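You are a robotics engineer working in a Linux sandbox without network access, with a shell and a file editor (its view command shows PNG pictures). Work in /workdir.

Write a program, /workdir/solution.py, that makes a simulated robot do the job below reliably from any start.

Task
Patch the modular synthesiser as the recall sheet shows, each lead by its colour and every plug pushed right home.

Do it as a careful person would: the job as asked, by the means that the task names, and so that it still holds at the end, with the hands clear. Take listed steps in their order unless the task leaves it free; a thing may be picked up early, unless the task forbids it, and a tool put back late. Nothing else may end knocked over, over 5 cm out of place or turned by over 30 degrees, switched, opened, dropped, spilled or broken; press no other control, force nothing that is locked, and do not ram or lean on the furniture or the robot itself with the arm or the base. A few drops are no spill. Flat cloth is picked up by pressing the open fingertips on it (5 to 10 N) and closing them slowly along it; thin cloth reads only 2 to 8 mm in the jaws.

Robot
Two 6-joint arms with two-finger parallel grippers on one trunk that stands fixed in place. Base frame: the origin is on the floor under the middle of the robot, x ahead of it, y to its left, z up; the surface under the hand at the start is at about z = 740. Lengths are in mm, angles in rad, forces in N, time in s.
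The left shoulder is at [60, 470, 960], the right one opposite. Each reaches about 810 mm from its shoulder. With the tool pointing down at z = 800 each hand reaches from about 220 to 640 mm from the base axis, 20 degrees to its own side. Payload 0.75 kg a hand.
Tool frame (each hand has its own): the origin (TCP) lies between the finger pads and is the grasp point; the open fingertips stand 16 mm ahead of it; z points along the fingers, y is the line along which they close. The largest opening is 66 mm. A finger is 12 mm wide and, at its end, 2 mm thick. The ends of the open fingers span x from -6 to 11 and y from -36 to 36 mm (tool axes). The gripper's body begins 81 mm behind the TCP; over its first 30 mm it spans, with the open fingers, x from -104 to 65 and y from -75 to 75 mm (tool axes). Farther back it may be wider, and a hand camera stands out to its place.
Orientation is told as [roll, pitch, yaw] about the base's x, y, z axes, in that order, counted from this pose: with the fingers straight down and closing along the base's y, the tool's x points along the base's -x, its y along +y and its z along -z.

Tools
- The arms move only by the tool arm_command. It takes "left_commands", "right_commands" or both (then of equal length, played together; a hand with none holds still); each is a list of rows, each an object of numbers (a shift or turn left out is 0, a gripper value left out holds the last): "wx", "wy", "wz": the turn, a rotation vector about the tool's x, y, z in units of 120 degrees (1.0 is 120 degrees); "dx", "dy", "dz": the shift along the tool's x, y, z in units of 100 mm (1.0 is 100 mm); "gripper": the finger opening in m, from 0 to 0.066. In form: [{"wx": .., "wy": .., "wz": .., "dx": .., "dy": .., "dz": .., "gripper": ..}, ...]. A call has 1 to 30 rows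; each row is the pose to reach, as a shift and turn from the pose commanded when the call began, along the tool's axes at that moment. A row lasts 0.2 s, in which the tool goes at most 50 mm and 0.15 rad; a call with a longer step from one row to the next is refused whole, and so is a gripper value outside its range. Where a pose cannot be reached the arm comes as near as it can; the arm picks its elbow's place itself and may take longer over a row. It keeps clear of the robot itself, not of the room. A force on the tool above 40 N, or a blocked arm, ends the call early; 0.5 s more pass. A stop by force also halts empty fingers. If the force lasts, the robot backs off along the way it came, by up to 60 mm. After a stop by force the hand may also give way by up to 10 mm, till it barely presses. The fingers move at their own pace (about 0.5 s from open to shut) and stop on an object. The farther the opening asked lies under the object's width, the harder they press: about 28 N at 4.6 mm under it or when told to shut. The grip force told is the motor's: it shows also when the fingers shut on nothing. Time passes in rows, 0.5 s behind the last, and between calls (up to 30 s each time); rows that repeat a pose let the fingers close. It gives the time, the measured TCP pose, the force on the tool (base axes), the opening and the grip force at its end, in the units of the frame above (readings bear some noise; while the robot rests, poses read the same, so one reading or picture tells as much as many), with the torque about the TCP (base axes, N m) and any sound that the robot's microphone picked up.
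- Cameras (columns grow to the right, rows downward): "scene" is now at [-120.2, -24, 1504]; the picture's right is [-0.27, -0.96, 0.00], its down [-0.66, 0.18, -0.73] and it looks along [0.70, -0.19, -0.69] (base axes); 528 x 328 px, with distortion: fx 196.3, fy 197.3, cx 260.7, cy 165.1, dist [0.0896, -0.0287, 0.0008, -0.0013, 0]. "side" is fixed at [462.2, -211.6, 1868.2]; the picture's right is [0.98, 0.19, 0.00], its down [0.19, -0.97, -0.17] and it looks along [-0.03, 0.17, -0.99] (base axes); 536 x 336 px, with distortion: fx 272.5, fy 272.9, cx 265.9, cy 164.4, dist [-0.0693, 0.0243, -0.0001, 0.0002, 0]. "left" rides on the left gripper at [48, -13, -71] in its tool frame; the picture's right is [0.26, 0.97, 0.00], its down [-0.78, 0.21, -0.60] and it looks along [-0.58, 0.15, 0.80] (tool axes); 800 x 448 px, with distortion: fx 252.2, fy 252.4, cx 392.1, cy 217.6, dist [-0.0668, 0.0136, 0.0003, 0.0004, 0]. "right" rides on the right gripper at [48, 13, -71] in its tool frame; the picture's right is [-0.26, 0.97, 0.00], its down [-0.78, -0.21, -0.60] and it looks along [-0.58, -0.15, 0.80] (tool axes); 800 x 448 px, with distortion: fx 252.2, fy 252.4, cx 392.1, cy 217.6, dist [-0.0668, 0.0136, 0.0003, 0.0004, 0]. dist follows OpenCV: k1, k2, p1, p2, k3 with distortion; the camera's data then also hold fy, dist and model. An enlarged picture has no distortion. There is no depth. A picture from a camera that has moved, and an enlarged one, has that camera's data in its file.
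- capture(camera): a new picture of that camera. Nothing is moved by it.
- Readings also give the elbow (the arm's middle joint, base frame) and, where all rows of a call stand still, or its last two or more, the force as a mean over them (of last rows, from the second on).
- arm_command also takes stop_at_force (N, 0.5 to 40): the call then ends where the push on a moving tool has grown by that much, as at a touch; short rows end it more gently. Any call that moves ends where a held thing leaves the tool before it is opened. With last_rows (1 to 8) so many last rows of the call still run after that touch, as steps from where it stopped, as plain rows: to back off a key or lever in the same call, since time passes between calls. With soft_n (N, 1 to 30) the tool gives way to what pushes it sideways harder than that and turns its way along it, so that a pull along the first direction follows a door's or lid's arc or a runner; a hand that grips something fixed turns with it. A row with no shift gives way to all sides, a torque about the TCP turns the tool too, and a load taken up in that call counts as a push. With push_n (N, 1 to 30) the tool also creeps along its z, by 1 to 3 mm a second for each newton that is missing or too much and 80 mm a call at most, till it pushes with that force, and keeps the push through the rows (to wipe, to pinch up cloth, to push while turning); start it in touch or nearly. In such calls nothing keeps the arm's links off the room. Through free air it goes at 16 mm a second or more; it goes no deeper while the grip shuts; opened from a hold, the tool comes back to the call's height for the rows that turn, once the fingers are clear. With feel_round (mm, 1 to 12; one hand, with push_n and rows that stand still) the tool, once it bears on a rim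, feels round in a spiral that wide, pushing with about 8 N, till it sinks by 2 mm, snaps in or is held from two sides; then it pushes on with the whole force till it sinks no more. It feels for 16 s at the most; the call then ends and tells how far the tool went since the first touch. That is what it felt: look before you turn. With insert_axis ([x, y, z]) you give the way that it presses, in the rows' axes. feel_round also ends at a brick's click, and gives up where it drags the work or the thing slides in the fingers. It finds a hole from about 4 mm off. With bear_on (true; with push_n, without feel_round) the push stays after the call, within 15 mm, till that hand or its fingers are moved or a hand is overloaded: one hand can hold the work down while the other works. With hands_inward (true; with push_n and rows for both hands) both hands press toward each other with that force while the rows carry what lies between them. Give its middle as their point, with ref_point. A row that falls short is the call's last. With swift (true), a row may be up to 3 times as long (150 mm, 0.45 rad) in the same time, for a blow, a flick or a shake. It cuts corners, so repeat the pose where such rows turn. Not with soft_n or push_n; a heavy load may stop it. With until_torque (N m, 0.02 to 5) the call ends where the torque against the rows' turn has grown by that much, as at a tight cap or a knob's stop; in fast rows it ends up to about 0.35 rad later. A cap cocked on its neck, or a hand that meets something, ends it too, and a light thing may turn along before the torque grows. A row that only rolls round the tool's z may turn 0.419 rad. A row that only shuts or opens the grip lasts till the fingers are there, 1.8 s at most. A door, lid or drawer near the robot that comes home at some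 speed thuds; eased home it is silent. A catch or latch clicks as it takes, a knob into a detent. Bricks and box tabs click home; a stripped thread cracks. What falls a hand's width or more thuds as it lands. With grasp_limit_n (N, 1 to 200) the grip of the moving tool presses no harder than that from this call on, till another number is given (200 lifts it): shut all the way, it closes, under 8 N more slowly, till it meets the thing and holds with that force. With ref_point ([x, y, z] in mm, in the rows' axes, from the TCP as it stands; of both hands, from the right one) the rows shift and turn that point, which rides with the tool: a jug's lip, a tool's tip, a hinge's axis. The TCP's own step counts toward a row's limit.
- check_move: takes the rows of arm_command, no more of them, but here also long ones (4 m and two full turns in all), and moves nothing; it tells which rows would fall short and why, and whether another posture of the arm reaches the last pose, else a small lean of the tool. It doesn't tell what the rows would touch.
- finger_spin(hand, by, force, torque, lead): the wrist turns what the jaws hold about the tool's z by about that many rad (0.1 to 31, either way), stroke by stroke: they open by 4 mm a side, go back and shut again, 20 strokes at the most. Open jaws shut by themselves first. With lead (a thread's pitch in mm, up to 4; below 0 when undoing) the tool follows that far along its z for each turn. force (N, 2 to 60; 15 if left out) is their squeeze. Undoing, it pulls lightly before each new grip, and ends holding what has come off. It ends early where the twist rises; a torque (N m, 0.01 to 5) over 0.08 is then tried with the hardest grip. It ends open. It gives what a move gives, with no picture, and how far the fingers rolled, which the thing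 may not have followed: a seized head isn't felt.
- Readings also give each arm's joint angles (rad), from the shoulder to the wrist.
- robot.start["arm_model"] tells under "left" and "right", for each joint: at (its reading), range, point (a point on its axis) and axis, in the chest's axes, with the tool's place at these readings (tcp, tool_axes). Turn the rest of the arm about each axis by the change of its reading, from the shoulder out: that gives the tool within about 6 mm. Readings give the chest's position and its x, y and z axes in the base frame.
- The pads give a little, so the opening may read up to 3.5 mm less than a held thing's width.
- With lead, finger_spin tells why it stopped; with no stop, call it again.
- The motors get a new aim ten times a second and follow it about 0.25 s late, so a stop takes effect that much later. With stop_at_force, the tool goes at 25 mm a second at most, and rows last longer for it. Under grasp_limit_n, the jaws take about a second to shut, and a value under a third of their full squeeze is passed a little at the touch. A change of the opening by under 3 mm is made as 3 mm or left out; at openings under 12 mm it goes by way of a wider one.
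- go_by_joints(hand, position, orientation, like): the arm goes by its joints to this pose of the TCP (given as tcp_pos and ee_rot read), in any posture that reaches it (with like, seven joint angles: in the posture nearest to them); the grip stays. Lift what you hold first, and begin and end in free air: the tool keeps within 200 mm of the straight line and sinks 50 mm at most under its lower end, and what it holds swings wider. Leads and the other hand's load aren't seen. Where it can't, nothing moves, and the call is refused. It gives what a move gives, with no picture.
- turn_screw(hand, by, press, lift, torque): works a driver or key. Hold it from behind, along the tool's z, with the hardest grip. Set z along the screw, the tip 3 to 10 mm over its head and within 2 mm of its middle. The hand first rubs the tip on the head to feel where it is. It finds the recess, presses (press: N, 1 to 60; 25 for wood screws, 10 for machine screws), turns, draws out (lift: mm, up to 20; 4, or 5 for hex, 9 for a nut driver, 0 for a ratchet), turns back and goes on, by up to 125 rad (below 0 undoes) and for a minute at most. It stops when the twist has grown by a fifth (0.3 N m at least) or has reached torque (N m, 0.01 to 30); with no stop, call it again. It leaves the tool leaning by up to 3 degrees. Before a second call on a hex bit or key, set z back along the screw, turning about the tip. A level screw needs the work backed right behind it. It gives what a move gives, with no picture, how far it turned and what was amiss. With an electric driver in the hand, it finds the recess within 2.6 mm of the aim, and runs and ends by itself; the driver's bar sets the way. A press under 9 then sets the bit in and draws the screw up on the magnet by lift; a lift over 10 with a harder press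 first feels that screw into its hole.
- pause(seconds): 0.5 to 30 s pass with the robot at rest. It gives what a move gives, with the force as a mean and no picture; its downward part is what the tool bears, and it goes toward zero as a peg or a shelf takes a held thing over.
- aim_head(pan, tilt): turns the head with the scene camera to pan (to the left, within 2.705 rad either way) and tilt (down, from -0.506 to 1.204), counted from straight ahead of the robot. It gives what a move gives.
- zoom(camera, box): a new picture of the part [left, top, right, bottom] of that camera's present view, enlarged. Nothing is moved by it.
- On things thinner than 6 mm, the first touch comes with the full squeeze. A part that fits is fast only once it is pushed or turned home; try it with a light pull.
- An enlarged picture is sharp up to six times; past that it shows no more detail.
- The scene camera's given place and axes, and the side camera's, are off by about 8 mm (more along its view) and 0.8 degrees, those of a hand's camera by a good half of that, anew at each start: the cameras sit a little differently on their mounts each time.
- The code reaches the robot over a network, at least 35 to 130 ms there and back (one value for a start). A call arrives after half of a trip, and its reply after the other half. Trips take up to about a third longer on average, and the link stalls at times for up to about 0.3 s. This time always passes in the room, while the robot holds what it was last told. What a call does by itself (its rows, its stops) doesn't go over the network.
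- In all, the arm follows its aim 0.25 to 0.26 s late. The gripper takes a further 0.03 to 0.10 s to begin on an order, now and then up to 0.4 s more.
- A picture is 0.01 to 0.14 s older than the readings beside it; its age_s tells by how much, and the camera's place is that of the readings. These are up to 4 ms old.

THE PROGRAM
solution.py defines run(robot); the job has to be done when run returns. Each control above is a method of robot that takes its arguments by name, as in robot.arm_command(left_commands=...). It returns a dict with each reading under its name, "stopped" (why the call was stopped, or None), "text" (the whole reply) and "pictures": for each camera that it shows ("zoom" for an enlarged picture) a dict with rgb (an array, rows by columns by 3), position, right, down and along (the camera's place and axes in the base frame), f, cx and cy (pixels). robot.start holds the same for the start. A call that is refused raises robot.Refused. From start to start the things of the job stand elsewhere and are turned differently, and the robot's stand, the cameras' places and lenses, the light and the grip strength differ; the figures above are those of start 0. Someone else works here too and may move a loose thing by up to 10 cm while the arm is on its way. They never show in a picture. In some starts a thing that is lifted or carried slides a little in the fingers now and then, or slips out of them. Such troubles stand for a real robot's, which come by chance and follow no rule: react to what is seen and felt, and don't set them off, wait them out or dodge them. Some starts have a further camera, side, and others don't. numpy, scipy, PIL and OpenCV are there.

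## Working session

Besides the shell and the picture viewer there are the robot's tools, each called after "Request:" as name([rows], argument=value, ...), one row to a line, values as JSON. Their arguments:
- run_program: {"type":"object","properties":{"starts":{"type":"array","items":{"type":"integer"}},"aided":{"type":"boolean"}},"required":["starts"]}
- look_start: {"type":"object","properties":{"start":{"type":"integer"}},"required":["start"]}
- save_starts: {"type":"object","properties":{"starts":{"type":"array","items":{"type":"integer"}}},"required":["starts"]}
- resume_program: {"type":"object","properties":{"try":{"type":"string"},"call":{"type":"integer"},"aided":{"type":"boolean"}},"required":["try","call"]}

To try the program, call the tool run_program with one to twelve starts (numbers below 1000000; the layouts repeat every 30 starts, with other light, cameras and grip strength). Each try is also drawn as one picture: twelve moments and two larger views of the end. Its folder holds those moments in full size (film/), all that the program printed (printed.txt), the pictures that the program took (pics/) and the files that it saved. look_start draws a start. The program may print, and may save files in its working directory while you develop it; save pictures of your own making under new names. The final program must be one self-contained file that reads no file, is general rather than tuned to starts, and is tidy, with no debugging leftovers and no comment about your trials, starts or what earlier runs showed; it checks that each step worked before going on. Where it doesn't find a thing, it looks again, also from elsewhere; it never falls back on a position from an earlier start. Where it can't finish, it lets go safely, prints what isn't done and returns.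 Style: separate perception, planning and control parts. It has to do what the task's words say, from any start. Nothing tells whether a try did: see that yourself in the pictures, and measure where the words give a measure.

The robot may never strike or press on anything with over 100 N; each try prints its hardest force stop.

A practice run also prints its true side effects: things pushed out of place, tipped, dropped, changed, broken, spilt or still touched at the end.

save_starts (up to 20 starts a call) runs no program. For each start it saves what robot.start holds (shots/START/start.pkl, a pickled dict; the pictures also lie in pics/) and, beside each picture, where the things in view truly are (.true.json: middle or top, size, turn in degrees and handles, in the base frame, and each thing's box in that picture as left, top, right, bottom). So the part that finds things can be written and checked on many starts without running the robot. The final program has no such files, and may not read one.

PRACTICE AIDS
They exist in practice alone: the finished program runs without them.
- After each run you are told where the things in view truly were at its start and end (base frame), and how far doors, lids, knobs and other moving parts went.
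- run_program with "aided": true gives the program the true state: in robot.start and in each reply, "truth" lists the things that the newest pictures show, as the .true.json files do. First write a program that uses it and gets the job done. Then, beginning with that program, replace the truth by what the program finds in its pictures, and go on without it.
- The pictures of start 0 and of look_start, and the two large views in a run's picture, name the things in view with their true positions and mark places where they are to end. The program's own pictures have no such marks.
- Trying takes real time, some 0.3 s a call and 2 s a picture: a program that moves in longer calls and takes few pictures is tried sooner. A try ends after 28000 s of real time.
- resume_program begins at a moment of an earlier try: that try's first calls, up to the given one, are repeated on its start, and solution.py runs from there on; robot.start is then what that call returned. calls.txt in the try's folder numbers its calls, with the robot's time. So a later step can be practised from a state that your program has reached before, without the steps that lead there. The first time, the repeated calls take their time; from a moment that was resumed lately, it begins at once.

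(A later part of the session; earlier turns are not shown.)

```bash
cd /workdir && cat src/l_plan.py src/d_panel.py
```

```text
# --------------------------------------------------------------------------------------------------
# Planning: where to look from
# --------------------------------------------------------------------------------------------------

SIGHT = unit([-0.17, 0.0, 1.0])  # the middle of what the fingers leave free of a hand camera's view, in tool axes


def bearing(model, point):
    """The azimuth of a point from the arm's shoulder."""
    return math.atan2(point[1] - model.shoulder[1], point[0] - model.shoulder[0])


def in_sight(model, tool, points):
    """Which points the hand's camera shows, clear of the fingers."""
    rays = apply(inverse(tool), points) - model.mount[:3, 3]
    pixels = model.lens.project(points, tool @ model.mount)
    return (rays[..., 0] > -0.46 * rays[..., 2]) & np.all((pixels > 12) & (pixels < model.lens.size - 12), axis=-1)


def outlooks(model, target, azimuths, tilts, rolls, reaches):
    """Postures that look at the target, by the tool's azimuth, tilt and roll (degrees) and the camera's distance."""
    for azimuth, tilt, roll, reach in itertools.product(azimuths, tilts, rolls, reaches):
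        axes = tool_axes(*deg([azimuth, tilt, roll]))
        joints = model.posture(pose(axes, target - axes @ (SIGHT * reach + model.mount[:3, 3])), 0.15)
        if joints is not None:
            yield joints


def diverse(postures, count, start):
    """Some of the postures that differ much from each other, in an order that is short to travel."""
    postures = np.array(postures)
    weights, chosen, tour = np.array([3.0, 2.0, 2.0, 1.0, 1.5, 0.7]), [], [start]
    for _ in range(min(count, len(postures))):
        known = np.array(chosen or [postures.mean(axis=0)])
        chosen.append(postures[np.argmax(cdist(postures * weights, known * weights).min(axis=1))])
    while chosen:
        tour.append(chosen.pop(int(np.argmin(np.abs(np.array(chosen) - tour[-1]).max(axis=1)))))
    return tour[1:]


# --------------------------------------------------------------------------------------------------
# Planning: grips, and the way into a jack
# --------------------------------------------------------------------------------------------------

def gripped(along, slant, depth=5.0):
    """A plug in the tool frame: held so far from its tip, and pointing so many degrees off the fingers."""
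    axis = -np.array([math.sin(deg(slant)), 0.0, math.cos(deg(slant))])
    return Plug(depth * UP - along * axis, axis)


PIN_SPOT, BARREL_SPOT = 14.0, 51.0
PUSH_GRIP = gripped(BARREL_SPOT, 51.0)  # slanted, so that the hand stays above the panel while the plug is upright
OVER_JACK = 95.0


def tools_round(held, plug, step=10):
    """The tool poses, all round a plug's axis, that bring a plug in the tool frame onto it."""
    outer, inner = basis(plug.axis), basis(held.axis).T
    for spin in range(0, 360, step):
        axes = outer @ turn_z(deg(spin)) @ inner
        yield pose(axes, plug.tip - axes @ held.tip)


def realigned(tool, held, plug):
    """The pose nearest to this one that brings a plug in the tool frame onto another."""
    axes = turn_onto(tool[:3, :3] @ held.axis, plug.axis) @ tool[:3, :3]
    return pose(axes, plug.tip - axes @ held.tip)


def backed(tool, length):
    return shifted(tool, -length * tool[:3, 2])


def withdrawn(home):
    """Where a hand waits clear of the plug that it has seated."""
    return shifted(backed(home, 45.0), 100.0 * UP)


def strain(model, joints):
    """How awkward a posture is: about 0 with room to all sides, 1 or more near a limit."""
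    return (3.0 * max(0.45 - model.margin(joints), 0.0)) ** 2 + 0.06 * (joints[3] ** 2 + (joints[3] + joints[5]) ** 2)


def entries(model, room, jack, held=PUSH_GRIP):
    """The tool poses from which this arm can seat a plug in a jack, each with its strain and its body."""
    for tool in tools_round(held, room.plug_in(jack), 4):
        postures = [model.posture(stop) for stop in (tool, shifted(tool, (PIN_LENGTH + OVER_JACK) * UP),
                                                     shifted(tool, 50.0 * UP), withdrawn(tool), backed(tool, 50.0))]
        if all(joints is not None for joints in postures) and np.abs(np.diff(postures, axis=0)).max() < 1.0:
            balls = arm_balls(model, postures[0], 24.0)
            if room.clearance(balls[FINGER_END:], ("plugs",)) > 2.0:
                yield tool, max(strain(model, joints) for joints in postures), balls


def crowding(gap):
    return (np.maximum(14.0 - gap, 0.0) / 7.0) ** 2


def brushing(gap):
    return (np.clip(20.0 - gap, 0.0, 40.0) / 25.0) ** 2


def slack(first, second):
    """How much cable is to spare between two plugs, once it has room to bend."""
    return CABLE_LENGTH - 60.0 - distance(first.at(PLUG_LENGTH + 30.0), second.at(PLUG_LENGTH + 30.0))


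def snare(tool, plug, other):
    """How far a cable is from lying straight ahead of the hand that holds its plug; a loose one may loop round the hand."""
    ahead, way = unit(tool[:3, 2] - plug.axis * (plug.axis @ tool[:3, 2])), other.at(PLUG_LENGTH) - plug.at(PLUG_LENGTH)
    return max(-way @ ahead - 0.4 * abs(way @ tool[:3, 1]), 0.0) + max(CABLE_LENGTH - 130.0 - np.linalg.norm(way), 0.0)


def carries(model, held, plug, step=15):
    """The postures that bring a plug in the tool frame onto another, each with its tool pose."""
    for tool in tools_round(held, plug, step):
        if (joints := model.posture(tool, 0.12)) is not None:
            yield joints, tool


def cheapest(options, further_cost, limit=400):
    """The best of some (cost, ...) tuples, given a further cost that takes longer to work out."""
    best, least = None, np.inf
    for option in sorted(options, key=lambda option: option[0])[:limit]:
        if option[0] >= least:
            break
        if (cost := option[0] + further_cost(*option[1:])) < least:
            best, least = option[1:], cost
    note(f"chose at {least:.2f}")
    return best


def squeeze(gap, least, wanted):
    """The cost of a gap: nothing if it is as wide as wanted, and too much under the least."""
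    return np.inf if gap < least else 2.0 * (max(wanted - gap, 0.0) / (wanted - least)) ** 2


def grip_slant(held):
    return np.degrees(math.atan2(-held.axis[0], -held.axis[2]))


def by_pin(held):
    return grip_spot(held) < PIN_LENGTH


def pin_hidden(held):
    """Whether a finger stands between the hand's camera and the pin."""
    return not by_pin(held) and -85.0 < grip_slant(held) < 0.0


def grip_is(held, grip):
    """Whether a plug sits in the fingers about as meant."""
    spot = grip_spot(held)
    return abs(grip_slant(held) - grip_slant(grip)) < 9.0 and abs(spot - grip_spot(grip)) < 7.0 and -6.0 < held.at(spot)[2] < 13.0


def fit_to_push(held):
    return grip_is(held, PUSH_GRIP)


def clutter(marks, colour, plug, spot):
    """How much of any cable or other plug lies where the fingers would close on this spot of a plug, from 0 to 1."""
    count = 0
    for lead, points in marks.items():
        along, across = (points - plug.at(spot)) @ plug.axis, np.abs((points - plug.tip) @ unit(np.cross(UP, plug.axis)))
        count += np.sum((np.abs(along) < 13.0) & (across < 17.0) & (across > (10.5 if lead == colour else 5.0)))
    return ramp(count, 2.0, 14.0)


def next_probe(misses, view_line):
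    """Where a hole is likeliest, from its seen place, after the pin has met the rim at some offsets."""
    steps = np.arange(-6.0, 6.1, 0.25)
    grid = np.stack(np.meshgrid(steps, steps, indexing="ij"), axis=-1)
    belief = np.exp(-0.5 * ((grid @ view_line / 1.8) ** 2 + (grid @ [-view_line[1], view_line[0]] / 0.9) ** 2))
    for miss in misses:
        belief *= 0.03 + ramp(distance(grid, miss), 0.8, 2.2)
    return np.r_[grid.reshape(-1, 2)[np.argmax(ndimage.gaussian_filter(belief, 3.0))], 0.0]


# --------------------------------------------------------------------------------------------------
# Planning: the order of the leads, and which arm seats which plug
# --------------------------------------------------------------------------------------------------

class Planner:
    """Weighs every order by how awkward the arms' postures are, and how near they pass what is already seated."""

    PASSING = (0.0, 0.25, 0.6)  # by the number of plugs seated by the arm that picks the lead up

    def __init__(self, models, room, patch, tried):
        self.patch, self.ways, self.tried = patch, {}, tried
        jacks = list(itertools.chain(*patch.values()))
        plugs = {jack: room.seated_balls([jack]) for jack in jacks}
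        cables = {colour: cable_balls(*map(room.plug_in, pair)) for colour, pair in patch.items()}
        for model, jack in itertools.product(models, jacks):
            if ways := list(entries(model, room, jack)):
                costs = {name: cost(np.array([apart(body, balls) for _, _, body in ways]))
                         for things, cost in ((plugs, crowding), (cables, brushing)) for name, balls in things.items()}
                self.ways[model.side, jack] = np.array([way[1] for way in ways]), costs

    def entry_cost(self, side, jack, seated):
        if (side, jack) not in self.ways:
            return 1000.0
        strains, costs = self.ways[side, jack]
        cables = sum(costs[colour] for colour, pair in self.patch.items() if seated.issuperset(pair))
        plugs = np.max([0 * strains] + [costs[other] for other in seated], axis=0)
        return (strains + plugs + cables).min() + 0.5 * len(self.tried[side, jack])

    def lead_plan(self, colour, seated, picker, pushers=()):
        """The cost and the steps (side, jack) that finish one lead; some of its plugs' pushers may be settled."""
        plans = []
        for jacks in itertools.permutations(set(self.patch[colour]) - seated):
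            for sides in itertools.product(SIDES, repeat=len(jacks)):
                if not collections.Counter(pushers) - collections.Counter(sides):
                    cost = sum(self.entry_cost(side, jack, seated | set(jacks[:number]))
                               for number, (side, jack) in enumerate(zip(sides, jacks)))
                    plans.append((cost + self.PASSING[sides.count(picker)], list(zip(sides, jacks))))
        return min(plans)

    def next_lead(self, seated, pickers, delays):
        """The lead to go on with; pickers tells the open leads' sides, delays the cost of taking one of them now."""
        def cost_from(colour, seated, rest):
            return self.lead_plan(colour, seated, pickers[colour])[0] + least(seated.union(self.patch[colour]), rest - {colour})

        @functools.lru_cache(maxsize=None)
        def least(seated, rest):
            return min((cost_from(colour, seated, rest) for colour in rest), default=0.0)

        return min(pickers, key=lambda colour: cost_from(colour, frozenset(seated), frozenset(pickers)) + delays[colour])


# --------------------------------------------------------------------------------------------------
# Perception: the synthesiser's panel
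# --------------------------------------------------------------------------------------------------
# The panel frame lies on the panel between the middle jacks: x to the back, y to the left, z up.

TABLE_Z, PANEL_Z = 740.0, 800.0
COLUMN_PITCH, ROW_PITCH = 56.0, 43.0
RING_INNER, RING_OUTER = 3.68, 9.04
MODULES = {"CLOCK": ("BEAT", "HALF"), "ENVELOPE": ("GATE", "OUT"), "WOBBLE": ("SINE", "SQUARE"),
           "OSCILLATOR": ("PITCH", "RAMP", "PULSE"), "FILTER": ("IN", "CUTOFF", "OUT"),
           "AMPLIFIER": ("IN", "LEVEL", "OUT")}
JACK_NAMES = [f"{module} {jack}" for module, jacks in MODULES.items() for jack in jacks]
JACK_CELLS = np.array([(row, column) for column, jacks in enumerate(MODULES.values()) for row in range(len(jacks))])
JACKS = np.c_[(1 - JACK_CELLS[:, 0]) * ROW_PITCH, (2.5 - JACK_CELLS[:, 1]) * COLUMN_PITCH, np.zeros(len(JACK_CELLS))]

# The end of an open finger as its hand's camera sees it, in the tool frame.
FINGER_TIP = np.array([0.0, 33.0, 16.0])
FINGER_OUTLINE = np.array([(10.4, 58.0, -14.0), (8.4, 33.2, 16.0), (-1.3, 32.8, 15.0), (-5.4, 32.8, -14.0)])


def find_rings(view, frame, half_x, half_y, step, least):
    """Jack rings on the x-y plane of a frame, as rows of x, y and likeness."""
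    xs, ys = np.arange(-half_x, half_x, step), np.arange(-half_y, half_y, step)
    flat = view.flatten(view.rgb.mean(axis=2), frame, xs, ys)
    half = int(12.0 / step)
    radius = np.hypot(*np.mgrid[-half:half + 1, -half:half + 1]) * step
    ring = np.clip((radius - RING_INNER) / step + 0.5, 0, 1) * np.clip((RING_OUTER - radius) / step + 0.5, 0, 1)
    match = cv2.matchTemplate(flat, ring.astype(np.float32), cv2.TM_CCOEFF_NORMED)
    variance = cv2.blur(flat * flat, ring.shape) - cv2.blur(flat, ring.shape) ** 2
    hole, rim, ground = (cv2.filter2D(flat, -1, (part / part.sum()).astype(np.float32))
                         for part in (radius < 2.3, np.abs(radius - 6.3) < 1.5, np.abs(radius - 11.5) < 1.0))
    match[((variance < 16.0) | (rim - hole < 0.3 * (rim - ground)))[half:-half, half:-half]] = 0.0
    peaks = (match == ndimage.maximum_filter(match, 2 * half)) & (match > least)
    i, j = np.nonzero(peaks[1:-1, 1:-1])
    i, j = i + 1, j + 1
    x = xs[i + half] + step * peak_offset(match[i - 1, j], match[i, j], match[i + 1, j])
    y = ys[j + half] + step * peak_offset(match[i, j - 1], match[i, j], match[i, j + 1])
    return np.c_[x, y, match[i, j]]


def grow_lattice(points, first, second):
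    """Row and column numbers of the points that lie on the lattice through two neighbours in a row."""
    across = points[second] - points[first]
    down = np.array([across[1], -across[0]]) * ROW_PITCH / COLUMN_PITCH
    cells = (points - points[first]) @ np.linalg.inv(np.array([down, across]))
    members = np.zeros(len(points), bool)
    for span in (1, 2, 3, 5, 5):
        whole = np.round(cells)
        members = (distance(cells, whole) < 0.22) & (np.abs(whole) <= [2, span]).all(axis=1)
        if members.sum() >= 6 and (np.unique(whole[members, 0], return_counts=True)[1] >= 2).sum() >= 2:
            mapping = cv2.findHomography(points[members], whole[members])[0]
            if mapping is not None:
                cells = cv2.perspectiveTransform(points[None], mapping)[0]
    members &= distance(cells, np.round(cells)) < 0.1
    return np.flatnonzero(members), np.round(cells[members]).astype(int)


def name_rings(points):
    """Pairs of ring and jack numbers, if the rings fit the panel's layout in one way only."""
    best = (0, 0, [])
    for first, second in itertools.permutations(range(len(points)), 2):
        across = points[second] - points[first]
        if not (0.7 * COLUMN_PITCH < -across[1] < 1.3 * COLUMN_PITCH and abs(across[0]) < 0.55 * -across[1]):
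            continue
        rings, cells = grow_lattice(points, first, second)
        fits = [np.argwhere(((cells + shift)[:, None] == JACK_CELLS[None]).all(axis=2))
                for shift in itertools.product(range(3), range(5))]
        fits.sort(key=len, reverse=True)
        if len(fits[0]) > best[0]:
            best = (len(fits[0]), len(fits[1]), [(rings[ring], jack) for ring, jack in fits[0]])
    return np.array(best[2]) if best[0] >= 9 and best[0] > best[1] else None


def fit_camera(view, points, pixels, camera):
    def errors(six):
        return (view.project(points, camera @ nudge(six)) - pixels).ravel()
    fit = least_squares(errors, np.zeros(6), loss="soft_l1", f_scale=0.3, x_scale=[0.01] * 3 + [2.0] * 3)
    return camera @ nudge(fit.x), np.sqrt(np.mean(fit.fun ** 2))


@dataclass
class PanelSighting:
    view: View
    jacks: np.ndarray
    pixels: np.ndarray
    camera_on_panel: np.ndarray

    def ring_colours(self):
        angles = np.linspace(0, 2 * np.pi, 12, endpoint=False)
        spots = JACKS[self.jacks][:, None] + 6.3 * np.c_[np.cos(angles), np.sin(angles), 0 * angles]
        return sample(self.view.rgb, self.view.project(spots.reshape(-1, 3), self.camera_on_panel))


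def grey_tint(sightings):
    """The colour cast of a camera, from the jacks' grey rings."""
    colours = np.vstack([sighting.ring_colours() for sighting in sightings]) + 4.0
    return np.median(colours / colours[:, 1:2], axis=0).astype(np.float32)


def sight_panel(view):
    """Where the camera stands over the panel, from the jack rings; None if too few of them show."""
    frame = pose(place=[450.0, 0.0, PANEL_Z])
    rings = find_rings(view, frame, 280.0, 380.0, 1.0, 0.52)
    rings = rings[np.argsort(-rings[:, 2])[:30]]
    pairs = name_rings(rings[:, :2])
    if pairs is None:
        return None
    jacks, found = pairs[:, 1], apply(frame, rings[pairs[:, 0]] * [1, 1, 0])
    frame = pose(place=found.mean(axis=0) - JACKS[jacks].mean(axis=0))
    camera, _ = fit_camera(view, JACKS[jacks], view.project(found), inverse(frame) @ view.camera)
    for _ in range(2):
        frame = view.camera @ inverse(camera)
        rings = find_rings(view, frame, 65.0, 162.0, 0.5, 0.7) * [1, 1, 0]
        near, jacks = np.nonzero(distance(rings[:, None], JACKS[None]) < 3.0)
        if len(jacks) < 8:
            return None
        pixels = view.project(apply(frame, rings[near]))
        camera, error = fit_camera(view, JACKS[jacks], pixels, camera)
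    return PanelSighting(view, jacks, pixels, camera) if error < 0.002 * view.focal[0] else None


def find_fingertips(views, mount):
    """The open fingers' tips in the tool frame, and their pixels: they stay dark in all of a hand's views."""
    image = np.percentile([np.log(view.rgb.mean(axis=2) + 8.0) for view in views], 80, axis=0).astype(np.float32)
    found = []
    for mirror in ([1, -1, 1], [1, 1, 1]):
        tip, wedge = views[0].project(FINGER_TIP * mirror, mount), np.ones((164, 164), np.float32)
        corners = views[0].project(FINGER_OUTLINE * mirror, mount) - tip
        cv2.fillConvexPoly(wedge, np.round((corners * 4 + 81.5) * 16).astype(np.int32), 0.0, shift=4)
        match = cv2.matchTemplate(cv2.getRectSubPix(image, (141, 141), tuple(map(float, tip))),
                                  cv2.resize(wedge, (41, 41), interpolation=cv2.INTER_AREA), cv2.TM_CCOEFF_NORMED)
        i, j = np.add(np.unravel_index(np.argmax(match[1:-1, 1:-1]), (99, 99)), 1)
        if match[i, j] > 0.75:
            found.append((FINGER_TIP * mirror,
                          tip - 50 + [j + peak_offset(*match[i, j - 1:j + 2]), i + peak_offset(*match[i - 1:i + 2, j])]))
    return found


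def calibrate(arms, sightings):
    """Fits both arms' errors and the panel's place to the sightings; returns the panel frame and the misfits."""
    count = len(ArmModel.ERROR_SPREAD)
    tips = [(arm, sightings[side][0].view, *found) for side, arm in arms.items()
            for found in find_fingertips([sighting.view for sighting in sightings[side]], arm.mount)]
    seen = [(arms[side], sighting) for side in arms for sighting in sightings[side]]
    guess = np.mean([(s.view.camera @ inverse(s.camera_on_panel))[:2, 3] for _, s in seen], axis=0)

    def unpack(values):
        for number, arm in enumerate(arms.values()):
            arm.set_errors(values[3 + number * count:][:count] * ArmModel.ERROR_SPREAD)
        return pose(turn_z(values[2] / 100), [guess[0] + values[0], guess[1] + values[1], PANEL_Z])

    def misfits(values):
        panel, rows = unpack(values), []
        for arm, sighting in seen:
            truly = inverse(panel) @ arm.true_camera(sighting.view.told, sighting.view.joints)
            slip = truly @ inverse(sighting.camera_on_panel)
            spin = (slip[[2, 0, 1], [1, 2, 0]] - slip[[1, 2, 0], [2, 0, 1]]) / 2
            rows.append(np.r_[spin / deg(0.15), slip[:3, 3] / 0.7])
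        return np.array(rows)

    def errors(values):
        return np.concatenate([misfits(values).ravel(), values[3:]]
                              + [(view.project(tip, arm.mount) - pixel) / 0.7 for arm, view, tip, pixel in tips])

    start = np.concatenate([np.zeros(3)] + [arm.errors / ArmModel.ERROR_SPREAD for arm in arms.values()])
    fit = least_squares(errors, start, loss="soft_l1", f_scale=2.0)
    return unpack(fit.x), np.sqrt((misfits(fit.x) ** 2).mean(axis=1))


def markings(view, frame, xs, ys):
    """What is marked on the x-y plane of a frame, free of the light on it; zero where the view does not show it."""
    grey = view.rgb.mean(axis=2)
    grey = cv2.GaussianBlur(np.log(grey + 12.0), (0, 0), max(0.4 * view.scale_at(frame[:3, 3]), 0.5))
    flat, shown = (view.flatten(image, frame, xs, ys) for image in (grey, np.ones_like(grey)))
    detail = (cv2.GaussianBlur(flat, (0, 0), 1.0) - cv2.GaussianBlur(flat, (0, 0), 3.5)) * (cv2.blur(shown, (15, 15)) > 0.99)
    return detail / np.sqrt(cv2.GaussianBlur(detail ** 2, (0, 0), 8.0) + 0.05 ** 2)


class PanelFace:
    """What the bare panel looks like from above, to find it again among the cables if it is shifted."""

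    HALF_SIZE, REACH = np.array([70, 178]), 150

    def __init__(self, sightings):
        xs, ys = (np.arange(-half, half + 1.0) for half in self.HALF_SIZE)
        self.face = np.mean([markings(s.view, s.view.camera @ inverse(s.camera_on_panel), xs, ys) for s in sightings], axis=0)

    def search(self, view, panel, reach, yaws, step):
        """The frame near this one on which the view fits the face best, and how well it does."""
        half = round(np.linalg.norm(self.HALF_SIZE)) + reach + 2
        steps, fits = np.arange(-half, half + 1.0), []
        image, size = markings(view, panel, steps, steps), 2 * (self.HALF_SIZE + reach) // step + 1
        for yaw in yaws:
            axes = turn_z(yaw)[1::-1, 1::-1]
            turned = cv2.warpAffine(image, np.c_[step * axes, half - axes @ (self.HALF_SIZE + reach)[::-1]], size[::-1].tolist(),
                                    flags=cv2.INTER_LINEAR | cv2.WARP_INVERSE_MAP)
            merits = cv2.matchTemplate(turned, self.face[::step, ::step].copy(), cv2.TM_CCORR_NORMED)
            shift = np.multiply(np.unravel_index(np.argmax(merits), merits.shape), step) - reach
            fits.append((merits.max(), panel @ pose(turn_z(yaw)) @ pose(place=[*shift, 0.0])))
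        return max(fits, key=lambda fit: fit[0])

    def find(self, view, panel):
        """The panel's frame as the view shows it, given where it was; None if too little of it shows."""
        _, frame = self.search(view, panel, self.REACH, deg(np.arange(-40.0, 40.1, 1.6)), 2)
        merit, frame = self.search(view, frame, 3, deg(np.arange(-1.25, 1.3, 0.25)), 1)
        note(f"panel check {merit:.2f}", (frame - panel)[:2, 3], np.degrees(gap_between(frame, panel)[1]).round(1)) if merit > 0.25 else None
        return frame if merit > 0.28 else None


def fit_jack(view, panel, jack, reaches=(3.0, 2.0, 1.0, 0.5)):
    """The middle of a jack from the edges of its ring, and the share of those edges that show."""
    angles = np.linspace(0, 2 * np.pi, 48, endpoint=False)
    radial = np.tile(np.c_[np.cos(angles), np.sin(angles), 0 * angles] @ panel[:3, :3].T, (2, 1))
    radius = np.repeat([RING_OUTER, RING_INNER], len(angles))[:, None]
    rising = np.repeat([-1.0, 1.0], len(angles))[:, None]
    image = cv2.GaussianBlur(view.rgb.mean(axis=2), (0, 0), 0.8)
    expected = apply(panel, JACKS[jack])
    rings = find_rings(view, pose(panel[:3, :3], expected), 26.0, 26.0, 0.5, 0.45)
    if not len(rings):
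        return expected, 0.0
    middle = expected + panel[:3, :2] @ rings[np.argmax(rings[:, 2]), :2]
    scale = view.scale_at(middle)
    for reach in reaches:
        pixels = view.project(middle + radius * radial)
        along = view.project(middle + radius * radial + 0.1 * np.cross(UP, radial)) - pixels
        normals = unit(np.c_[-along[:, 1], along[:, 0]])
        steps = np.arange(-1, 1.01, 0.05) * max(0.5 * reach * scale, 2.0)
        lines = pixels[:, None] + steps[None, :, None] * normals[:, None]
        step = rising * (sample(image, lines + normals[:, None]) - sample(image, lines - normals[:, None]))
        best, rows = 1 + np.argmax(step[:, 1:-1], axis=1), np.arange(len(step))
        fine = np.clip(peak_offset(*(step[rows, best + k] for k in (-1, 0, 1))), -1, 1)
        edges = pixels + (steps[best] + fine * (steps[1] - steps[0]))[:, None] * normals
        weights = ramp(step[rows, best], 3.0, 12.0)

        def misfits(place):
            return np.sum((view.project(place + radius * radial) - edges) * normals, axis=1) / scale

        middle = least_squares(lambda place: np.r_[weights * misfits(place) / (0.1 * reach), (place - expected)[2] / 2.0],
                               middle, loss="cauchy").x
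    return middle, np.mean((np.abs(misfits(middle)) < 0.2) & (weights > 0.3))
```

```bash
cd /workdir && cat src/e_plug.py; cat dev/dbg.py; ls runs/049* | head -40
```

```text
# --------------------------------------------------------------------------------------------------
# Perception: colours and plugs
# --------------------------------------------------------------------------------------------------

# hue in degrees, its tolerance, least saturation
HUES = {"red": (-3.0, 12.0, 0.7), "yellow": (-56.0, 9.0, 0.95), "green": (-127.0, 25.0, 0.35),
        "blue": (148.0, 22.0, 0.5), "purple": (85.0, 22.0, 0.33)}
COLOURS = (*HUES, "white")

# A plug's outline: distance from the pin's tip, radius.
PIN_LENGTH, PIN_RADIUS, BARREL_END, BARREL_RADIUS, PLUG_LENGTH = 29.4, 3.0, 61.8, 7.0, 74.0
CABLE_LENGTH, CABLE_BEND = 345.0, 34.0
GOOD_FIT = 0.55  # the least share of a plug's outline that has to lie on edges in the picture
PROFILE = np.array([(0.0, 1.8), (1.5, PIN_RADIUS), (PIN_LENGTH, PIN_RADIUS), (PIN_LENGTH, 6.05), (30.9, BARREL_RADIUS),
                    (BARREL_END, BARREL_RADIUS), (65.6, 4.4), (PLUG_LENGTH, 3.3)])


def hue_and_saturation(logs):
    """Hue and saturation from the logarithms of red, green and blue; both are free of brightness."""
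    red, blue = logs[..., 0] - logs[..., 1], logs[..., 2] - logs[..., 1]
    u, v = red - blue / 2, blue * np.sqrt(0.75)
    return np.arctan2(v, u), np.hypot(u, v)


def likeness(rgb, colour):
    """How much pixels look like a lead of this colour, from 0 to 1."""
    angle, saturation = hue_and_saturation(np.log(np.asarray(rgb, np.float32) + 4.0))
    brightest = np.max(rgb, axis=-1)
    if colour == "white":
        return ramp(saturation, 0.3, 0.15) * ramp(brightest, 70.0, 130.0)
    hue, tolerance, least = HUES[colour]
    off = np.abs(wrap(angle - deg(hue))) / deg(tolerance)
    return ramp(off, 1.4, 0.8) * ramp(saturation, 0.8 * least, 1.1 * least) * ramp(brightest, 14.0, 26.0)


@dataclass
class Plug:
    """A plug's pin tip, and its axis from the tip toward the cable."""
    tip: np.ndarray
    axis: np.ndarray

    def at(self, along):
        return self.tip + np.multiply.outer(along, self.axis)

    def moved(self, matrix):
        return Plug(apply(matrix, self.tip), matrix[:3, :3] @ self.axis)

    def varied(self, five):
        """The plug shifted, and tilted about its barrel."""
        axis = unit(basis(self.axis) @ [five[3], five[4], 1.0])
        return Plug(self.at(40.0) + five[:3] - 40.0 * axis, axis)


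# Where a plug's outline is traced: along both its sides, and round three rims (distance, radius, facing, angles).
SIDE_SPOTS = np.r_[np.arange(4.0, 25.0, 3.0), np.arange(32.0, 61.0, 2.4), 62.7, 63.7, 64.7, 68.0, 70.5, 73.0]
RIMS = ((*PROFILE[0], -1, deg([-50, -20, 20, 50])), (*PROFILE[3], -1, deg([-65, -55, -45, -35, 35, 45, 55, 65])),
        (*PROFILE[-1], 1, deg([-45, -15, 15, 45])))
OUTLINE_SPOTS = np.concatenate([SIDE_SPOTS, SIDE_SPOTS] + [np.full(len(rim[3]), rim[0]) for rim in RIMS])
ON_PIN = OUTLINE_SPOTS < PIN_LENGTH


def plug_outline(plug, eye):
    """Points of the plug's outline as seen from the eye, and the outward directions there."""
    along, radius = np.tile(SIDE_SPOTS, 2), np.tile(np.interp(SIDE_SPOTS, *PROFILE.T), 2)
    slope = (np.interp(along + 0.1, *PROFILE.T) - radius) / 0.1
    depth = (plug.tip - eye) @ plug.axis
    away = plug.tip - eye - depth * plug.axis
    cosine = np.clip((slope * (depth + along) - radius) / np.linalg.norm(away), -0.95, 0.95)
    sine = np.sqrt(1 - cosine ** 2) * np.repeat([1, -1], len(SIDE_SPOTS))
    away, side = unit(away), unit(np.cross(plug.axis, away))
    radial = np.outer(cosine, away) + np.outer(sine, side)
    points, outward = [plug.at(along) + radius[:, None] * radial], [radial - np.outer(slope, plug.axis)]
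    for rim_along, rim_radius, facing, angles in RIMS:
        radial = np.outer(np.cos(angles), away * -facing * np.sign(depth + rim_along)) + np.outer(np.sin(angles), side)
        points.append(plug.at(rim_along) + rim_radius * radial)
        normal = np.cross(np.cross(plug.axis, radial), points[-1] - eye)
        outward.append(normal * facing * np.sign(normal @ plug.axis)[:, None])
    return np.vstack(points), unit(np.vstack(outward))


class EdgeFinder:
    """Finds what may be a plug's edges in a view, near those of a guess."""

    def __init__(self, view, colour):
        self.view = view
        self.image = cv2.GaussianBlur(np.sqrt(view.rgb + 4.0), (0, 0), 0.8)
        self.colour = colour
        self.rarity = 0.0 if colour == "white" else 0.8  # walls, paper and pins look white too

    def find(self, plug, reach):
        """For each point of the outline its pixel, its normal, and the offsets (mm) and strengths of some edges."""
        points, outward = plug_outline(plug, self.view.eye)
        pixels = self.view.project(points)
        along = self.view.project(points + 0.1 * np.cross(unit(points - self.view.eye), outward)) - pixels
        along /= np.maximum(np.linalg.norm(along, axis=1, keepdims=True), 1e-9)
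        normals = np.c_[along[:, 1], -along[:, 0]]
        normals *= np.sign(np.sum(normals * (self.view.project(points + 0.1 * outward) - pixels), axis=1))[:, None]
        scale = self.view.scale_at(plug.at(40.0))
        inset, half = max(round(2.6 * scale), 4), math.ceil(2 * max(reach * scale, 2.0))
        steps = np.arange(-half - inset, half + inset + 1) / 2
        lines = pixels[:, None] + steps[None, :, None] * normals[:, None]
        spread = np.where(np.arange(len(points)) < 2 * len(SIDE_SPOTS), 0.5, 0.2)[:, None, None] * scale * along[:, None]
        profile = np.mean([sample(self.image, lines + share * spread) for share in (-1.5, -0.5, 0.5, 1.5)], axis=0)

        def beside(values, offset):
            return values[:, inset + offset:len(steps) - inset + offset]

        step = np.linalg.norm(beside(profile, 2) - beside(profile, -2), axis=2)
        like = likeness(np.maximum(profile ** 2 - 4.0, 0.0), self.colour)
        inside, outside = np.maximum(beside(like, -inset), beside(like, -inset // 2)), beside(like, max(inset // 2, 4))
        unlike_inside, unlike_outside = 1.0 - self.rarity * inside, 1.0 - self.rarity * outside
        fitting = np.select([ON_PIN[:, None], OUTLINE_SPOTS[:, None] == PLUG_LENGTH],
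                            [0.6 * unlike_inside * unlike_outside, 0.6 * inside], (0.3 + 0.7 * inside) * unlike_outside)
        peaks = (step[:, 1:-1] >= step[:, :-2]) & (step[:, 1:-1] > step[:, 2:])
        strength = (ramp(step, 0.25, 1.2) * fitting)[:, 1:-1] * peaks * self.view.shows(points, 3.0)[:, None]
        places = steps[inset + 1:-inset - 1] + peak_offset(step[:, :-2], step[:, 1:-1], step[:, 2:]).clip(-1, 1) / 2
        best = np.argsort(-strength, axis=1)[:, :5]
        return pixels, normals / scale, np.take_along_axis(places, best, 1) / scale, np.take_along_axis(strength, best, 1)


def linearised(plug, errors):
    """The errors of a plug, and their slopes along its five freedoms."""
    now = errors(plug)
    return now, np.array([(errors(plug.varied(step)) - now) / step.sum() for step in np.diag([0.01] * 3 + [0.0002] * 2)]).T


def of_other_colour(view, plug, colour):
    """Whether a plug's barrel clearly looks like that of another lead."""
    side = unit(np.cross(plug.axis, plug.at(45.0) - view.eye))
    rgb = sample(view.rgb, view.project(plug.at(np.arange(33.0, 61.0, 2.0))[:, None] + np.outer([-3.5, 0.0, 3.5], side)))
    return max(likeness(rgb, other).mean() for other in COLOURS) > likeness(rgb, colour).mean() + 0.3


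def fit_plug(view, colour, guess, prior, reaches=(4.0, 3.0, 1.5), with_pin=True):
    """Draws a guess onto the plug's edges; returns the plug and the share of its outline that lies on edges."""
    finder, plug, counted = EdgeFinder(view, colour), guess, ~ON_PIN | with_pin
    finest = max(0.11, 0.35 / view.scale_at(plug.at(40.0)))
    for reach in reaches:
        pixels, normals, offsets, strengths = finder.find(plug, reach)
        strengths *= counted[:, None]
        _, slopes = linearised(plug, lambda p: np.sum((view.project(plug_outline(p, view.eye)[0]) - pixels) * normals, axis=1))
        misfit, pulls = linearised(plug, prior)
        stiffness = pulls.T @ pulls
        scatter = np.linalg.cholesky(np.linalg.inv(slopes.T @ slopes / len(slopes) / (0.25 * reach) ** 2 + stiffness))
        moves = np.random.default_rng(0).normal(size=(150, 5)) @ scatter.T * np.linspace(0.0, 1.3, 150)[:, None]
        for noise in np.r_[np.geomspace(max(0.1 * reach, finest), finest, 6), finest, finest]:
            support = strengths * np.exp(-0.5 * ((offsets - (moves @ slopes.T)[..., None]) / (1.5 * noise)) ** 2)
            weights = support / (support.sum(axis=2, keepdims=True) + 0.08) / (1.5 * noise) ** 2
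            moves = np.linalg.solve((slopes.T * weights.sum(axis=2)[:, None]) @ slopes + stiffness,
                                    ((weights * offsets).sum(axis=2) @ slopes - misfit @ pulls)[..., None])[..., 0]
        best = np.argmax(np.log(support.sum(axis=2) + 0.08).sum(axis=1) - 0.5 * ((moves @ pulls.T + misfit) ** 2).sum(axis=1))
        plug = plug.varied(moves[best])
    if of_other_colour(view, plug, colour):
        return plug, 0.0
    shown = view.shows(plug_outline(plug, view.eye)[0], 3.0) & counted
    return plug, ramp(support[best].sum(axis=1), 0.03, 0.2).sum() / max(shown.sum(), counted.sum() / 2)


def plug_pattern():
    """Spots round a plug's barrel (along, across) and how their colour speaks for or against it."""
    parts = [(np.arange(33, 60, 3.7), (-4.5, -1.5, 1.5, 4.5), 1.0), (np.arange(64, 84, 3), (0,), 0.3),
             (np.arange(32, 62, 5), (-10.5, 10.5), -0.8), (np.arange(68, 82, 4), (-7.5, 7.5), -0.3),
             ((18, 21.5, 25), (-5.5, 5.5), -0.4), ((10, 15, 20, 25), (0,), -0.2)]
    spots = [(along - 45.0, across, weight / len(alongs) / len(acrosses))
             for alongs, acrosses, weight in parts for along in alongs for across in acrosses]
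    return np.array(spots)[:, :2], np.array(spots)[:, 2]


def sketch_plugs(view, colour, frame, half_x, half_y):
    """Rough plugs that lie on the x-y plane of a frame, found by their colour; the likeliest first."""
    xs, ys = np.arange(-half_x, half_x), np.arange(-half_y, half_y)
    flat = view.flatten(likeness(view.rgb, colour).astype(np.float32), frame, xs, ys)
    thick = cv2.blur(flat, (7, 7)) - 0.7 * cv2.blur(flat, (41, 41))
    places = np.argwhere(thick[::2, ::2] > 0.3) * 2
    places = places[np.argsort(-thick[tuple(places.T)])[:4000]]
    if not len(places):
        return []
    flat, (spots, weights), angles = cv2.GaussianBlur(flat, (0, 0), 1.0), plug_pattern(), deg(np.arange(0, 360, 7.5))
    merits = np.array([sample(flat, (places[:, None] + spots @ turn_z(-angle)[:2, :2])[..., ::-1]) @ weights for angle in angles])
    found, best = [], merits.max(axis=0)
    while best.max() > 0.8 and len(found) < 4:
        place, angle = places[np.argmax(best)], angles[np.argmax(merits[:, np.argmax(best)])]
        axis = frame[:3, :3] @ heading(angle)
        found.append(Plug(apply(frame, [*(place + [xs[0], ys[0]]), 0.0]) - 45.0 * axis, axis))
        best[(np.abs((places - place) @ turn_z(angle)[:2, :2]) < [35.0, 11.0]).all(axis=1)] = 0.0
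    return found


def near_guess(guess, shift, tilt):
    """A prior that holds a plug's barrel within about so many mm, and its axis within so many rad, of a guess."""
    return lambda plug: np.r_[(plug.at(45.0) - guess.at(45.0)) / shift, (plug.axis - guess.axis) / tilt]


def in_fingers(tool, held, shift, tilt):
    """A prior that holds a plug midway between the fingers, and near a given place in the tool frame."""
    def errors(plug):
        plug = plug.moved(into)
        return np.r_[(plug.at(spot) - held.at(spot) * [1, 0, 1]) / [shift, 0.5, shift],
                     (plug.axis - held.axis * [1, 0, 1]) / [tilt, 0.012, tilt]]
    into, spot = inverse(tool), grip_spot(held)
    return errors


def grip_spot(held):
    """How far from its tip the fingers hold a plug that is given in the tool frame."""
    return held.tip[0] / -held.axis[0]


def lying_plugs(view, colour, middle, half):
    """The plugs of a colour that lie on a level top, within so many mm (x, y) of a place on it."""
    plugs = []
    for guess in sketch_plugs(view, colour, pose(place=middle + BARREL_RADIUS * UP), *half):
        plug, share = fit_plug(view, colour, guess, near_guess(guess, np.array([5.0, 5.0, 1.0]), np.array([0.2, 0.2, 0.04])))
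        if share > GOOD_FIT:
            plugs.append(plug)
    return plugs


def outline_kernels():
    """Weights over a plug's picture (1 mm cells) for edges along it, for edges across it, and for its colour."""
    along, across = np.mgrid[-3:88, -9:10].astype(float)
    radius = np.interp(along, *PROFILE.T, left=-9.0, right=2.6)
    side, barrel = np.exp(-(np.abs(across) - radius) ** 2), (along > 33) & (along < 62) & (np.abs(across) < 5)
    ends = np.exp(-(along - PIN_LENGTH) ** 2) * (np.abs(across) < 7) + np.exp(-along ** 2) * (np.abs(across) < 3)
    return side / side.sum(), 0.4 * ends / ends.sum() - 0.5 * barrel / barrel.sum(), 0.6 * barrel / barrel.sum()


def outlined_plugs(view, colour, guess, doubt):
    """Rough plugs round a guess, found by their edges; the likeliest first."""
    side = unit(np.cross(guess.at(45.0) - view.eye, guess.axis))
    frame = pose(np.c_[guess.axis, side, np.cross(guess.axis, side)], guess.at(45.0))
    image = cv2.GaussianBlur(view.rgb, (0, 0), max(0.4 * view.scale_at(guess.at(45.0)), 0.5))
    images = np.sqrt(image + 4.0), likeness(image, colour).astype(np.float32)
    sizes = np.exp(np.linspace(-1, 1, 5) * min(doubt / distance(view.eye, guess.at(45.0)), 0.4))
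    reach, kernels, found = round(1.6 * doubt + 6), outline_kernels(), []
    xs, ys = np.arange(-48.0 - reach, 43.0 + reach), np.arange(-9.0 - reach, 10.0 + reach)
    for angle, size in itertools.product(deg(np.linspace(-1, 1, 11) * (12.0 + doubt / 2)), sizes):
        turned = frame @ pose(turn_z(angle))
        flat, like = (view.flatten(image, turned, size * xs, size * ys) for image in images)
        layers = [ramp(np.linalg.norm(np.gradient(flat, axis=axis), axis=2), 0.1, 0.6) for axis in (1, 0)] + [like]
        merits = sum(cv2.matchTemplate(layer.astype(np.float32), kernel.astype(np.float32), cv2.TM_CCORR)
                     for layer, kernel in zip(layers, kernels))
        spot = np.subtract(np.unravel_index(np.argmax(merits), merits.shape), reach)
        barrel = view.eye + (apply(turned, [*size * spot, 0.0]) - view.eye) / size
        found.append((merits.max(), Plug(barrel - 45.0 * turned[:3, 0], turned[:3, 0])))
    plugs = []
    for _, plug in sorted(found, key=lambda item: -item[0]):
        if all(distance(plug.at(45.0), other.at(45.0)) > 8.0 for other in plugs):
            plugs.append(plug)
    return plugs[:4]


def find_plug(view, colour, guess, doubt):
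    """The plug within about so many mm of a guess, and how well it fits."""
    plug, share = fit_plug(view, colour, guess, near_guess(guess, doubt, 0.03 * doubt))
    if share > 0.8 or (share > GOOD_FIT and doubt < 5.0):
        return plug, share
    fits = [fit_plug(view, colour, rough, near_guess(rough, doubt, 0.4), (5.0, 4.0, 3.0, 1.5))
            for rough in outlined_plugs(view, colour, guess, doubt)]
    return max([(plug, share + 0.03)] + fits, key=lambda fit: fit[1])


def standing_plug(view, colour, mouth):
    """The plug of this colour that stands in a jack, home or not; None if it does not show there."""
    fits = []
    for proud in (0.0, 6.0, 12.0, 18.0, 24.0):
        guess = Plug(mouth + (proud - PIN_LENGTH) * UP, UP)
        fits.append(fit_plug(view, colour, guess, near_guess(guess, np.array([0.7, 0.7, 4.0]), 0.02), (4.0, 1.5), False))
    plug, share = max(fits, key=lambda fit: fit[1])
    note(f"standing {colour} {share:.2f}", plug.at(PIN_LENGTH) - mouth, np.degrees(plug.axis[:2]))
    return plug if share > GOOD_FIT else None


def lead_marks(view, colours, middle, half):
    """Where each lead lies on the desk, as points, and for each pair the area in which the second lies across the first."""
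    frame, (xs, ys) = pose(place=[*middle[:2], TABLE_Z + 4.0]), (np.arange(-size, size) for size in half)
    masks = {colour: (view.flatten(likeness(view.rgb, colour).astype(np.float32), frame, xs, ys) > 0.5).astype(np.uint8)
             for colour in colours}
    disc = cv2.getStructuringElement(cv2.MORPH_ELLIPSE, (15, 15))
    bridged = {colour: cv2.morphologyEx(mask, cv2.MORPH_CLOSE, disc) for colour, mask in masks.items()}
    points = {colour: apply(frame, np.insert(np.argwhere(mask[::2, ::2]) * 2.0 - half, 2, 0.0, axis=1))
              for colour, mask in masks.items()}
    return points, collections.Counter({(under, over): int((bridged[under] & masks[over]).sum())
                                        for under, over in itertools.permutations(colours, 2)})



import pickle, sys, traceback
np.set_printoptions(precision=1,suppress=True,linewidth=200)
LOG=[]; JOB=[None]; DEPTH=[0]
def now(): return JOB[0].rig.reply['t'] if JOB[0] else 0
def note(*a): print('  '*DEPTH[0]+' '.join(map(str,a)))
def _wrap(cls,name):
    f=getattr(cls,name)
    def g(self,*a,**k):
        JOB[0]=self; d=[x.side if isinstance(x,Hand) else x for x in a if isinstance(x,(Hand,str,int))]
        note(f'>{name}',self.lead,*d,f't={now():.0f} c={NC[0]}'); DEPTH[0]+=1
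        try: return f(self,*a,**k)
        finally: DEPTH[0]-=1
    setattr(cls,name,g)
for _n in 'prepare take_stock pick drag_free lift hang take hand_over insert patch_lead unplug lay_down draw_out reseat inspect recover'.split():
    if hasattr(Patcher,_n): _wrap(Patcher,_n)
NC=[0]; CALLS=[]; _call=Rig.call
def _c(self,name,**k):
    NC[0]+=1; before={h.side:(h.aim,h.joints) for h in self.hands.values()}; r=_call(self,name,**k); CALLS.append((NC[0],name,k,r['text'],before))
    for l in r['text'].split('\n'):
        if 'heard' in l and 'snap' not in l: note('HEARD',l)
        if 'out of reach' in l: note('STOPPED',NC[0],l[:5],l[l.find('(row'):][:120])
    if r.get('stopped'): note('STOPPED',r['stopped'][:90])
    return r
Rig.call=_c
_look=Rig.look
def _l(self,hand,*a,**k):
    v=_look(self,hand,*a,**k); v.n=len(LOG); fr=sys._getframe(1)
    LOG.append(dict(tag=fr.f_code.co_name,up=fr.f_back.f_code.co_name,t=now(),side=hand.side,tint=hand.tint,view={a:b for a,b in v.__dict__.items() if a!='rgb'},tool=hand.pose,truth=self.reply.get('truth'))); return v
Rig.look=_l
_find=find_plug
def find_plug(view,colour,guess,doubt):
    p,s=_find(view,colour,guess,doubt); LOG[view.n].update(colour=colour,guess=(guess.tip,guess.axis),doubt=doubt,plug=(p.tip,p.axis),share=s)
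    if LOG[view.n]['tag']!='check_grip': note(f'fit#{view.n} {s:.2f}',p.at(45.)-guess.at(45.),f'{np.degrees(angle_between(p.axis,guess.axis)):.1f}')
    return p,s
def stash(w): pickle.dump(dict(P=w.room.panel,S=w.room.sheet,patch=w.patch,err={h.side:h.model.errors for h in w.hands},tm={h.side:h.model.told_mount for h in w.hands},tint={h.side:h.tint for h in w.hands}),open('cal.pkl','wb'))
def snapshot(w,tag):
    for cam in ('side','scene'):
        try: v=View(next(iter(w.rig.robot.capture(camera=cam)['pictures'].values())))
        except Exception: continue
        p=np.r_[w.room.panel[:2,3],900.]; c=v.project(p); half=v.size*min(300*v.scale_at(p)/v.size[1],1)/2*1.5; half=np.minimum(half,v.size/2); c=np.clip(c,half,v.size-half)
        z=View(next(iter(w.rig.robot.zoom(camera=cam,box=[int(a) for a in np.r_[c-half,c+half]])['pictures'].values()))); NC[0]+=2
        LOG.append(dict(tag='snap',what=tag,t=now(),cam=cam,view={a:b for a,b in z.__dict__.items() if a!='rgb'},tint=1.0))
import base64, zlib
STATES={}
def _enc(o):
    if isinstance(o,np.random.Generator): return o
    if type(o).__name__ in ('Patcher','Rig','Hand','ArmModel','View','Room','Block','Stock','Plug','PanelFace'):
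        return ('@',type(o).__name__,{k:_enc(v) for k,v in o.__dict__.items() if k not in ('robot','reply','rgb','planner','picker') and not (k=='hands' and isinstance(v,list))})
    if type(o) is dict: return {k:_enc(v) for k,v in o.items()}
    if type(o) is list: return [_enc(v) for v in o]
    return o
def _dec(o):
    if type(o) is tuple and len(o)==3 and isinstance(o[0],str) and o[0]=='@':
        x=object.__new__(globals()[o[1]]); x.__dict__.update({k:_dec(v) for k,v in o[2].items()}); return x
    if type(o) is dict: return {k:_dec(v) for k,v in o.items()}
    if type(o) is list: return [_dec(v) for v in o]
    return o
def keep(w,tag): STATES[NC[0],tag]=zlib.compress(pickle.dumps((_enc(w),w.picker and w.picker.side,NC[0],tag,w.rig.reply['t'])),1)
SETBACKS=[0]; MOST=[14]; _print=print
def print(*a,**k):
    SETBACKS[0]+=a[:1]==('setback:',); _print(*a,**k)
def _keeper(name):
    f=getattr(Patcher,name)
    def g(self,*a,**k):
        keep(self,name)
        if SETBACKS[0]>MOST[0]: raise RuntimeError('too many setbacks')
        return f(self,*a,**k)
    setattr(Patcher,name,g)
for _n in ('advance','choose_lead','inspect'): _keeper(_n)
RESUME=None
def restore(robot):
    e,picker,NC[0],tag,t=pickle.loads(zlib.decompress(base64.b64decode(RESUME))); w=_dec(e)
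    w.rig.robot=robot; w.rig.reply=dict(t=t,stopped=None); w.hands=list(w.rig.hands.values()); w.picker=w.rig.hands.get(picker); JOB[0]=w
    for k,v in DEFAULTS().items(): w.__dict__.setdefault(k,v)
    w.replan(); return w,tag
def DEFAULTS(): return dict(snagged=set(),loose=set(),failed_poses=collections.defaultdict(list),tried_entries=collections.defaultdict(list))
def job(w,tag):
    if tag=='advance': w.patch_lead()
    w.work(); w.free_hands(); print('END',now(),w.undone())
def run(robot):
    w,tag=restore(robot) if RESUME else (Patcher(robot),None); JOB[0]=w; t0=time.time()
    try: job(w,tag)
    except Exception as e:
        print('FAILED',now(),repr(e),[f'{f.name}:{f.lineno}' for f in traceback.extract_tb(e.__traceback__) if f.name!='g'][-6:])
    finally:
        if w.room.sheet is not None: stash(w); snapshot(w,'end')
        pickle.dump(STATES,open('states.pkl','wb'))
        pickle.dump(LOG,open('log.pkl','wb')); pickle.dump(CALLS,open('calls.pkl','wb')); print(' '*2400+'\n'+f'seated {len(w.room.seated)} t {now()} real {time.time()-t0:.0f}')
runs/049_start47:
cal.pkl
calls.pkl
calls.txt
film
film.png
log.pkl
pics
printed.txt
solution.py
states.pkl

runs/049_start48:
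cal.pkl
calls.pkl
calls.txt
film
film.png
log.pkl
pics
printed.txt
solution.py
states.pkl

runs/049_start49:
cal.pkl
calls.pkl
calls.txt
film
film.png
log.pkl
pics
printed.txt
solution.py
states.pkl

runs/049_start50:
cal.pkl
calls.pkl
calls.txt
```

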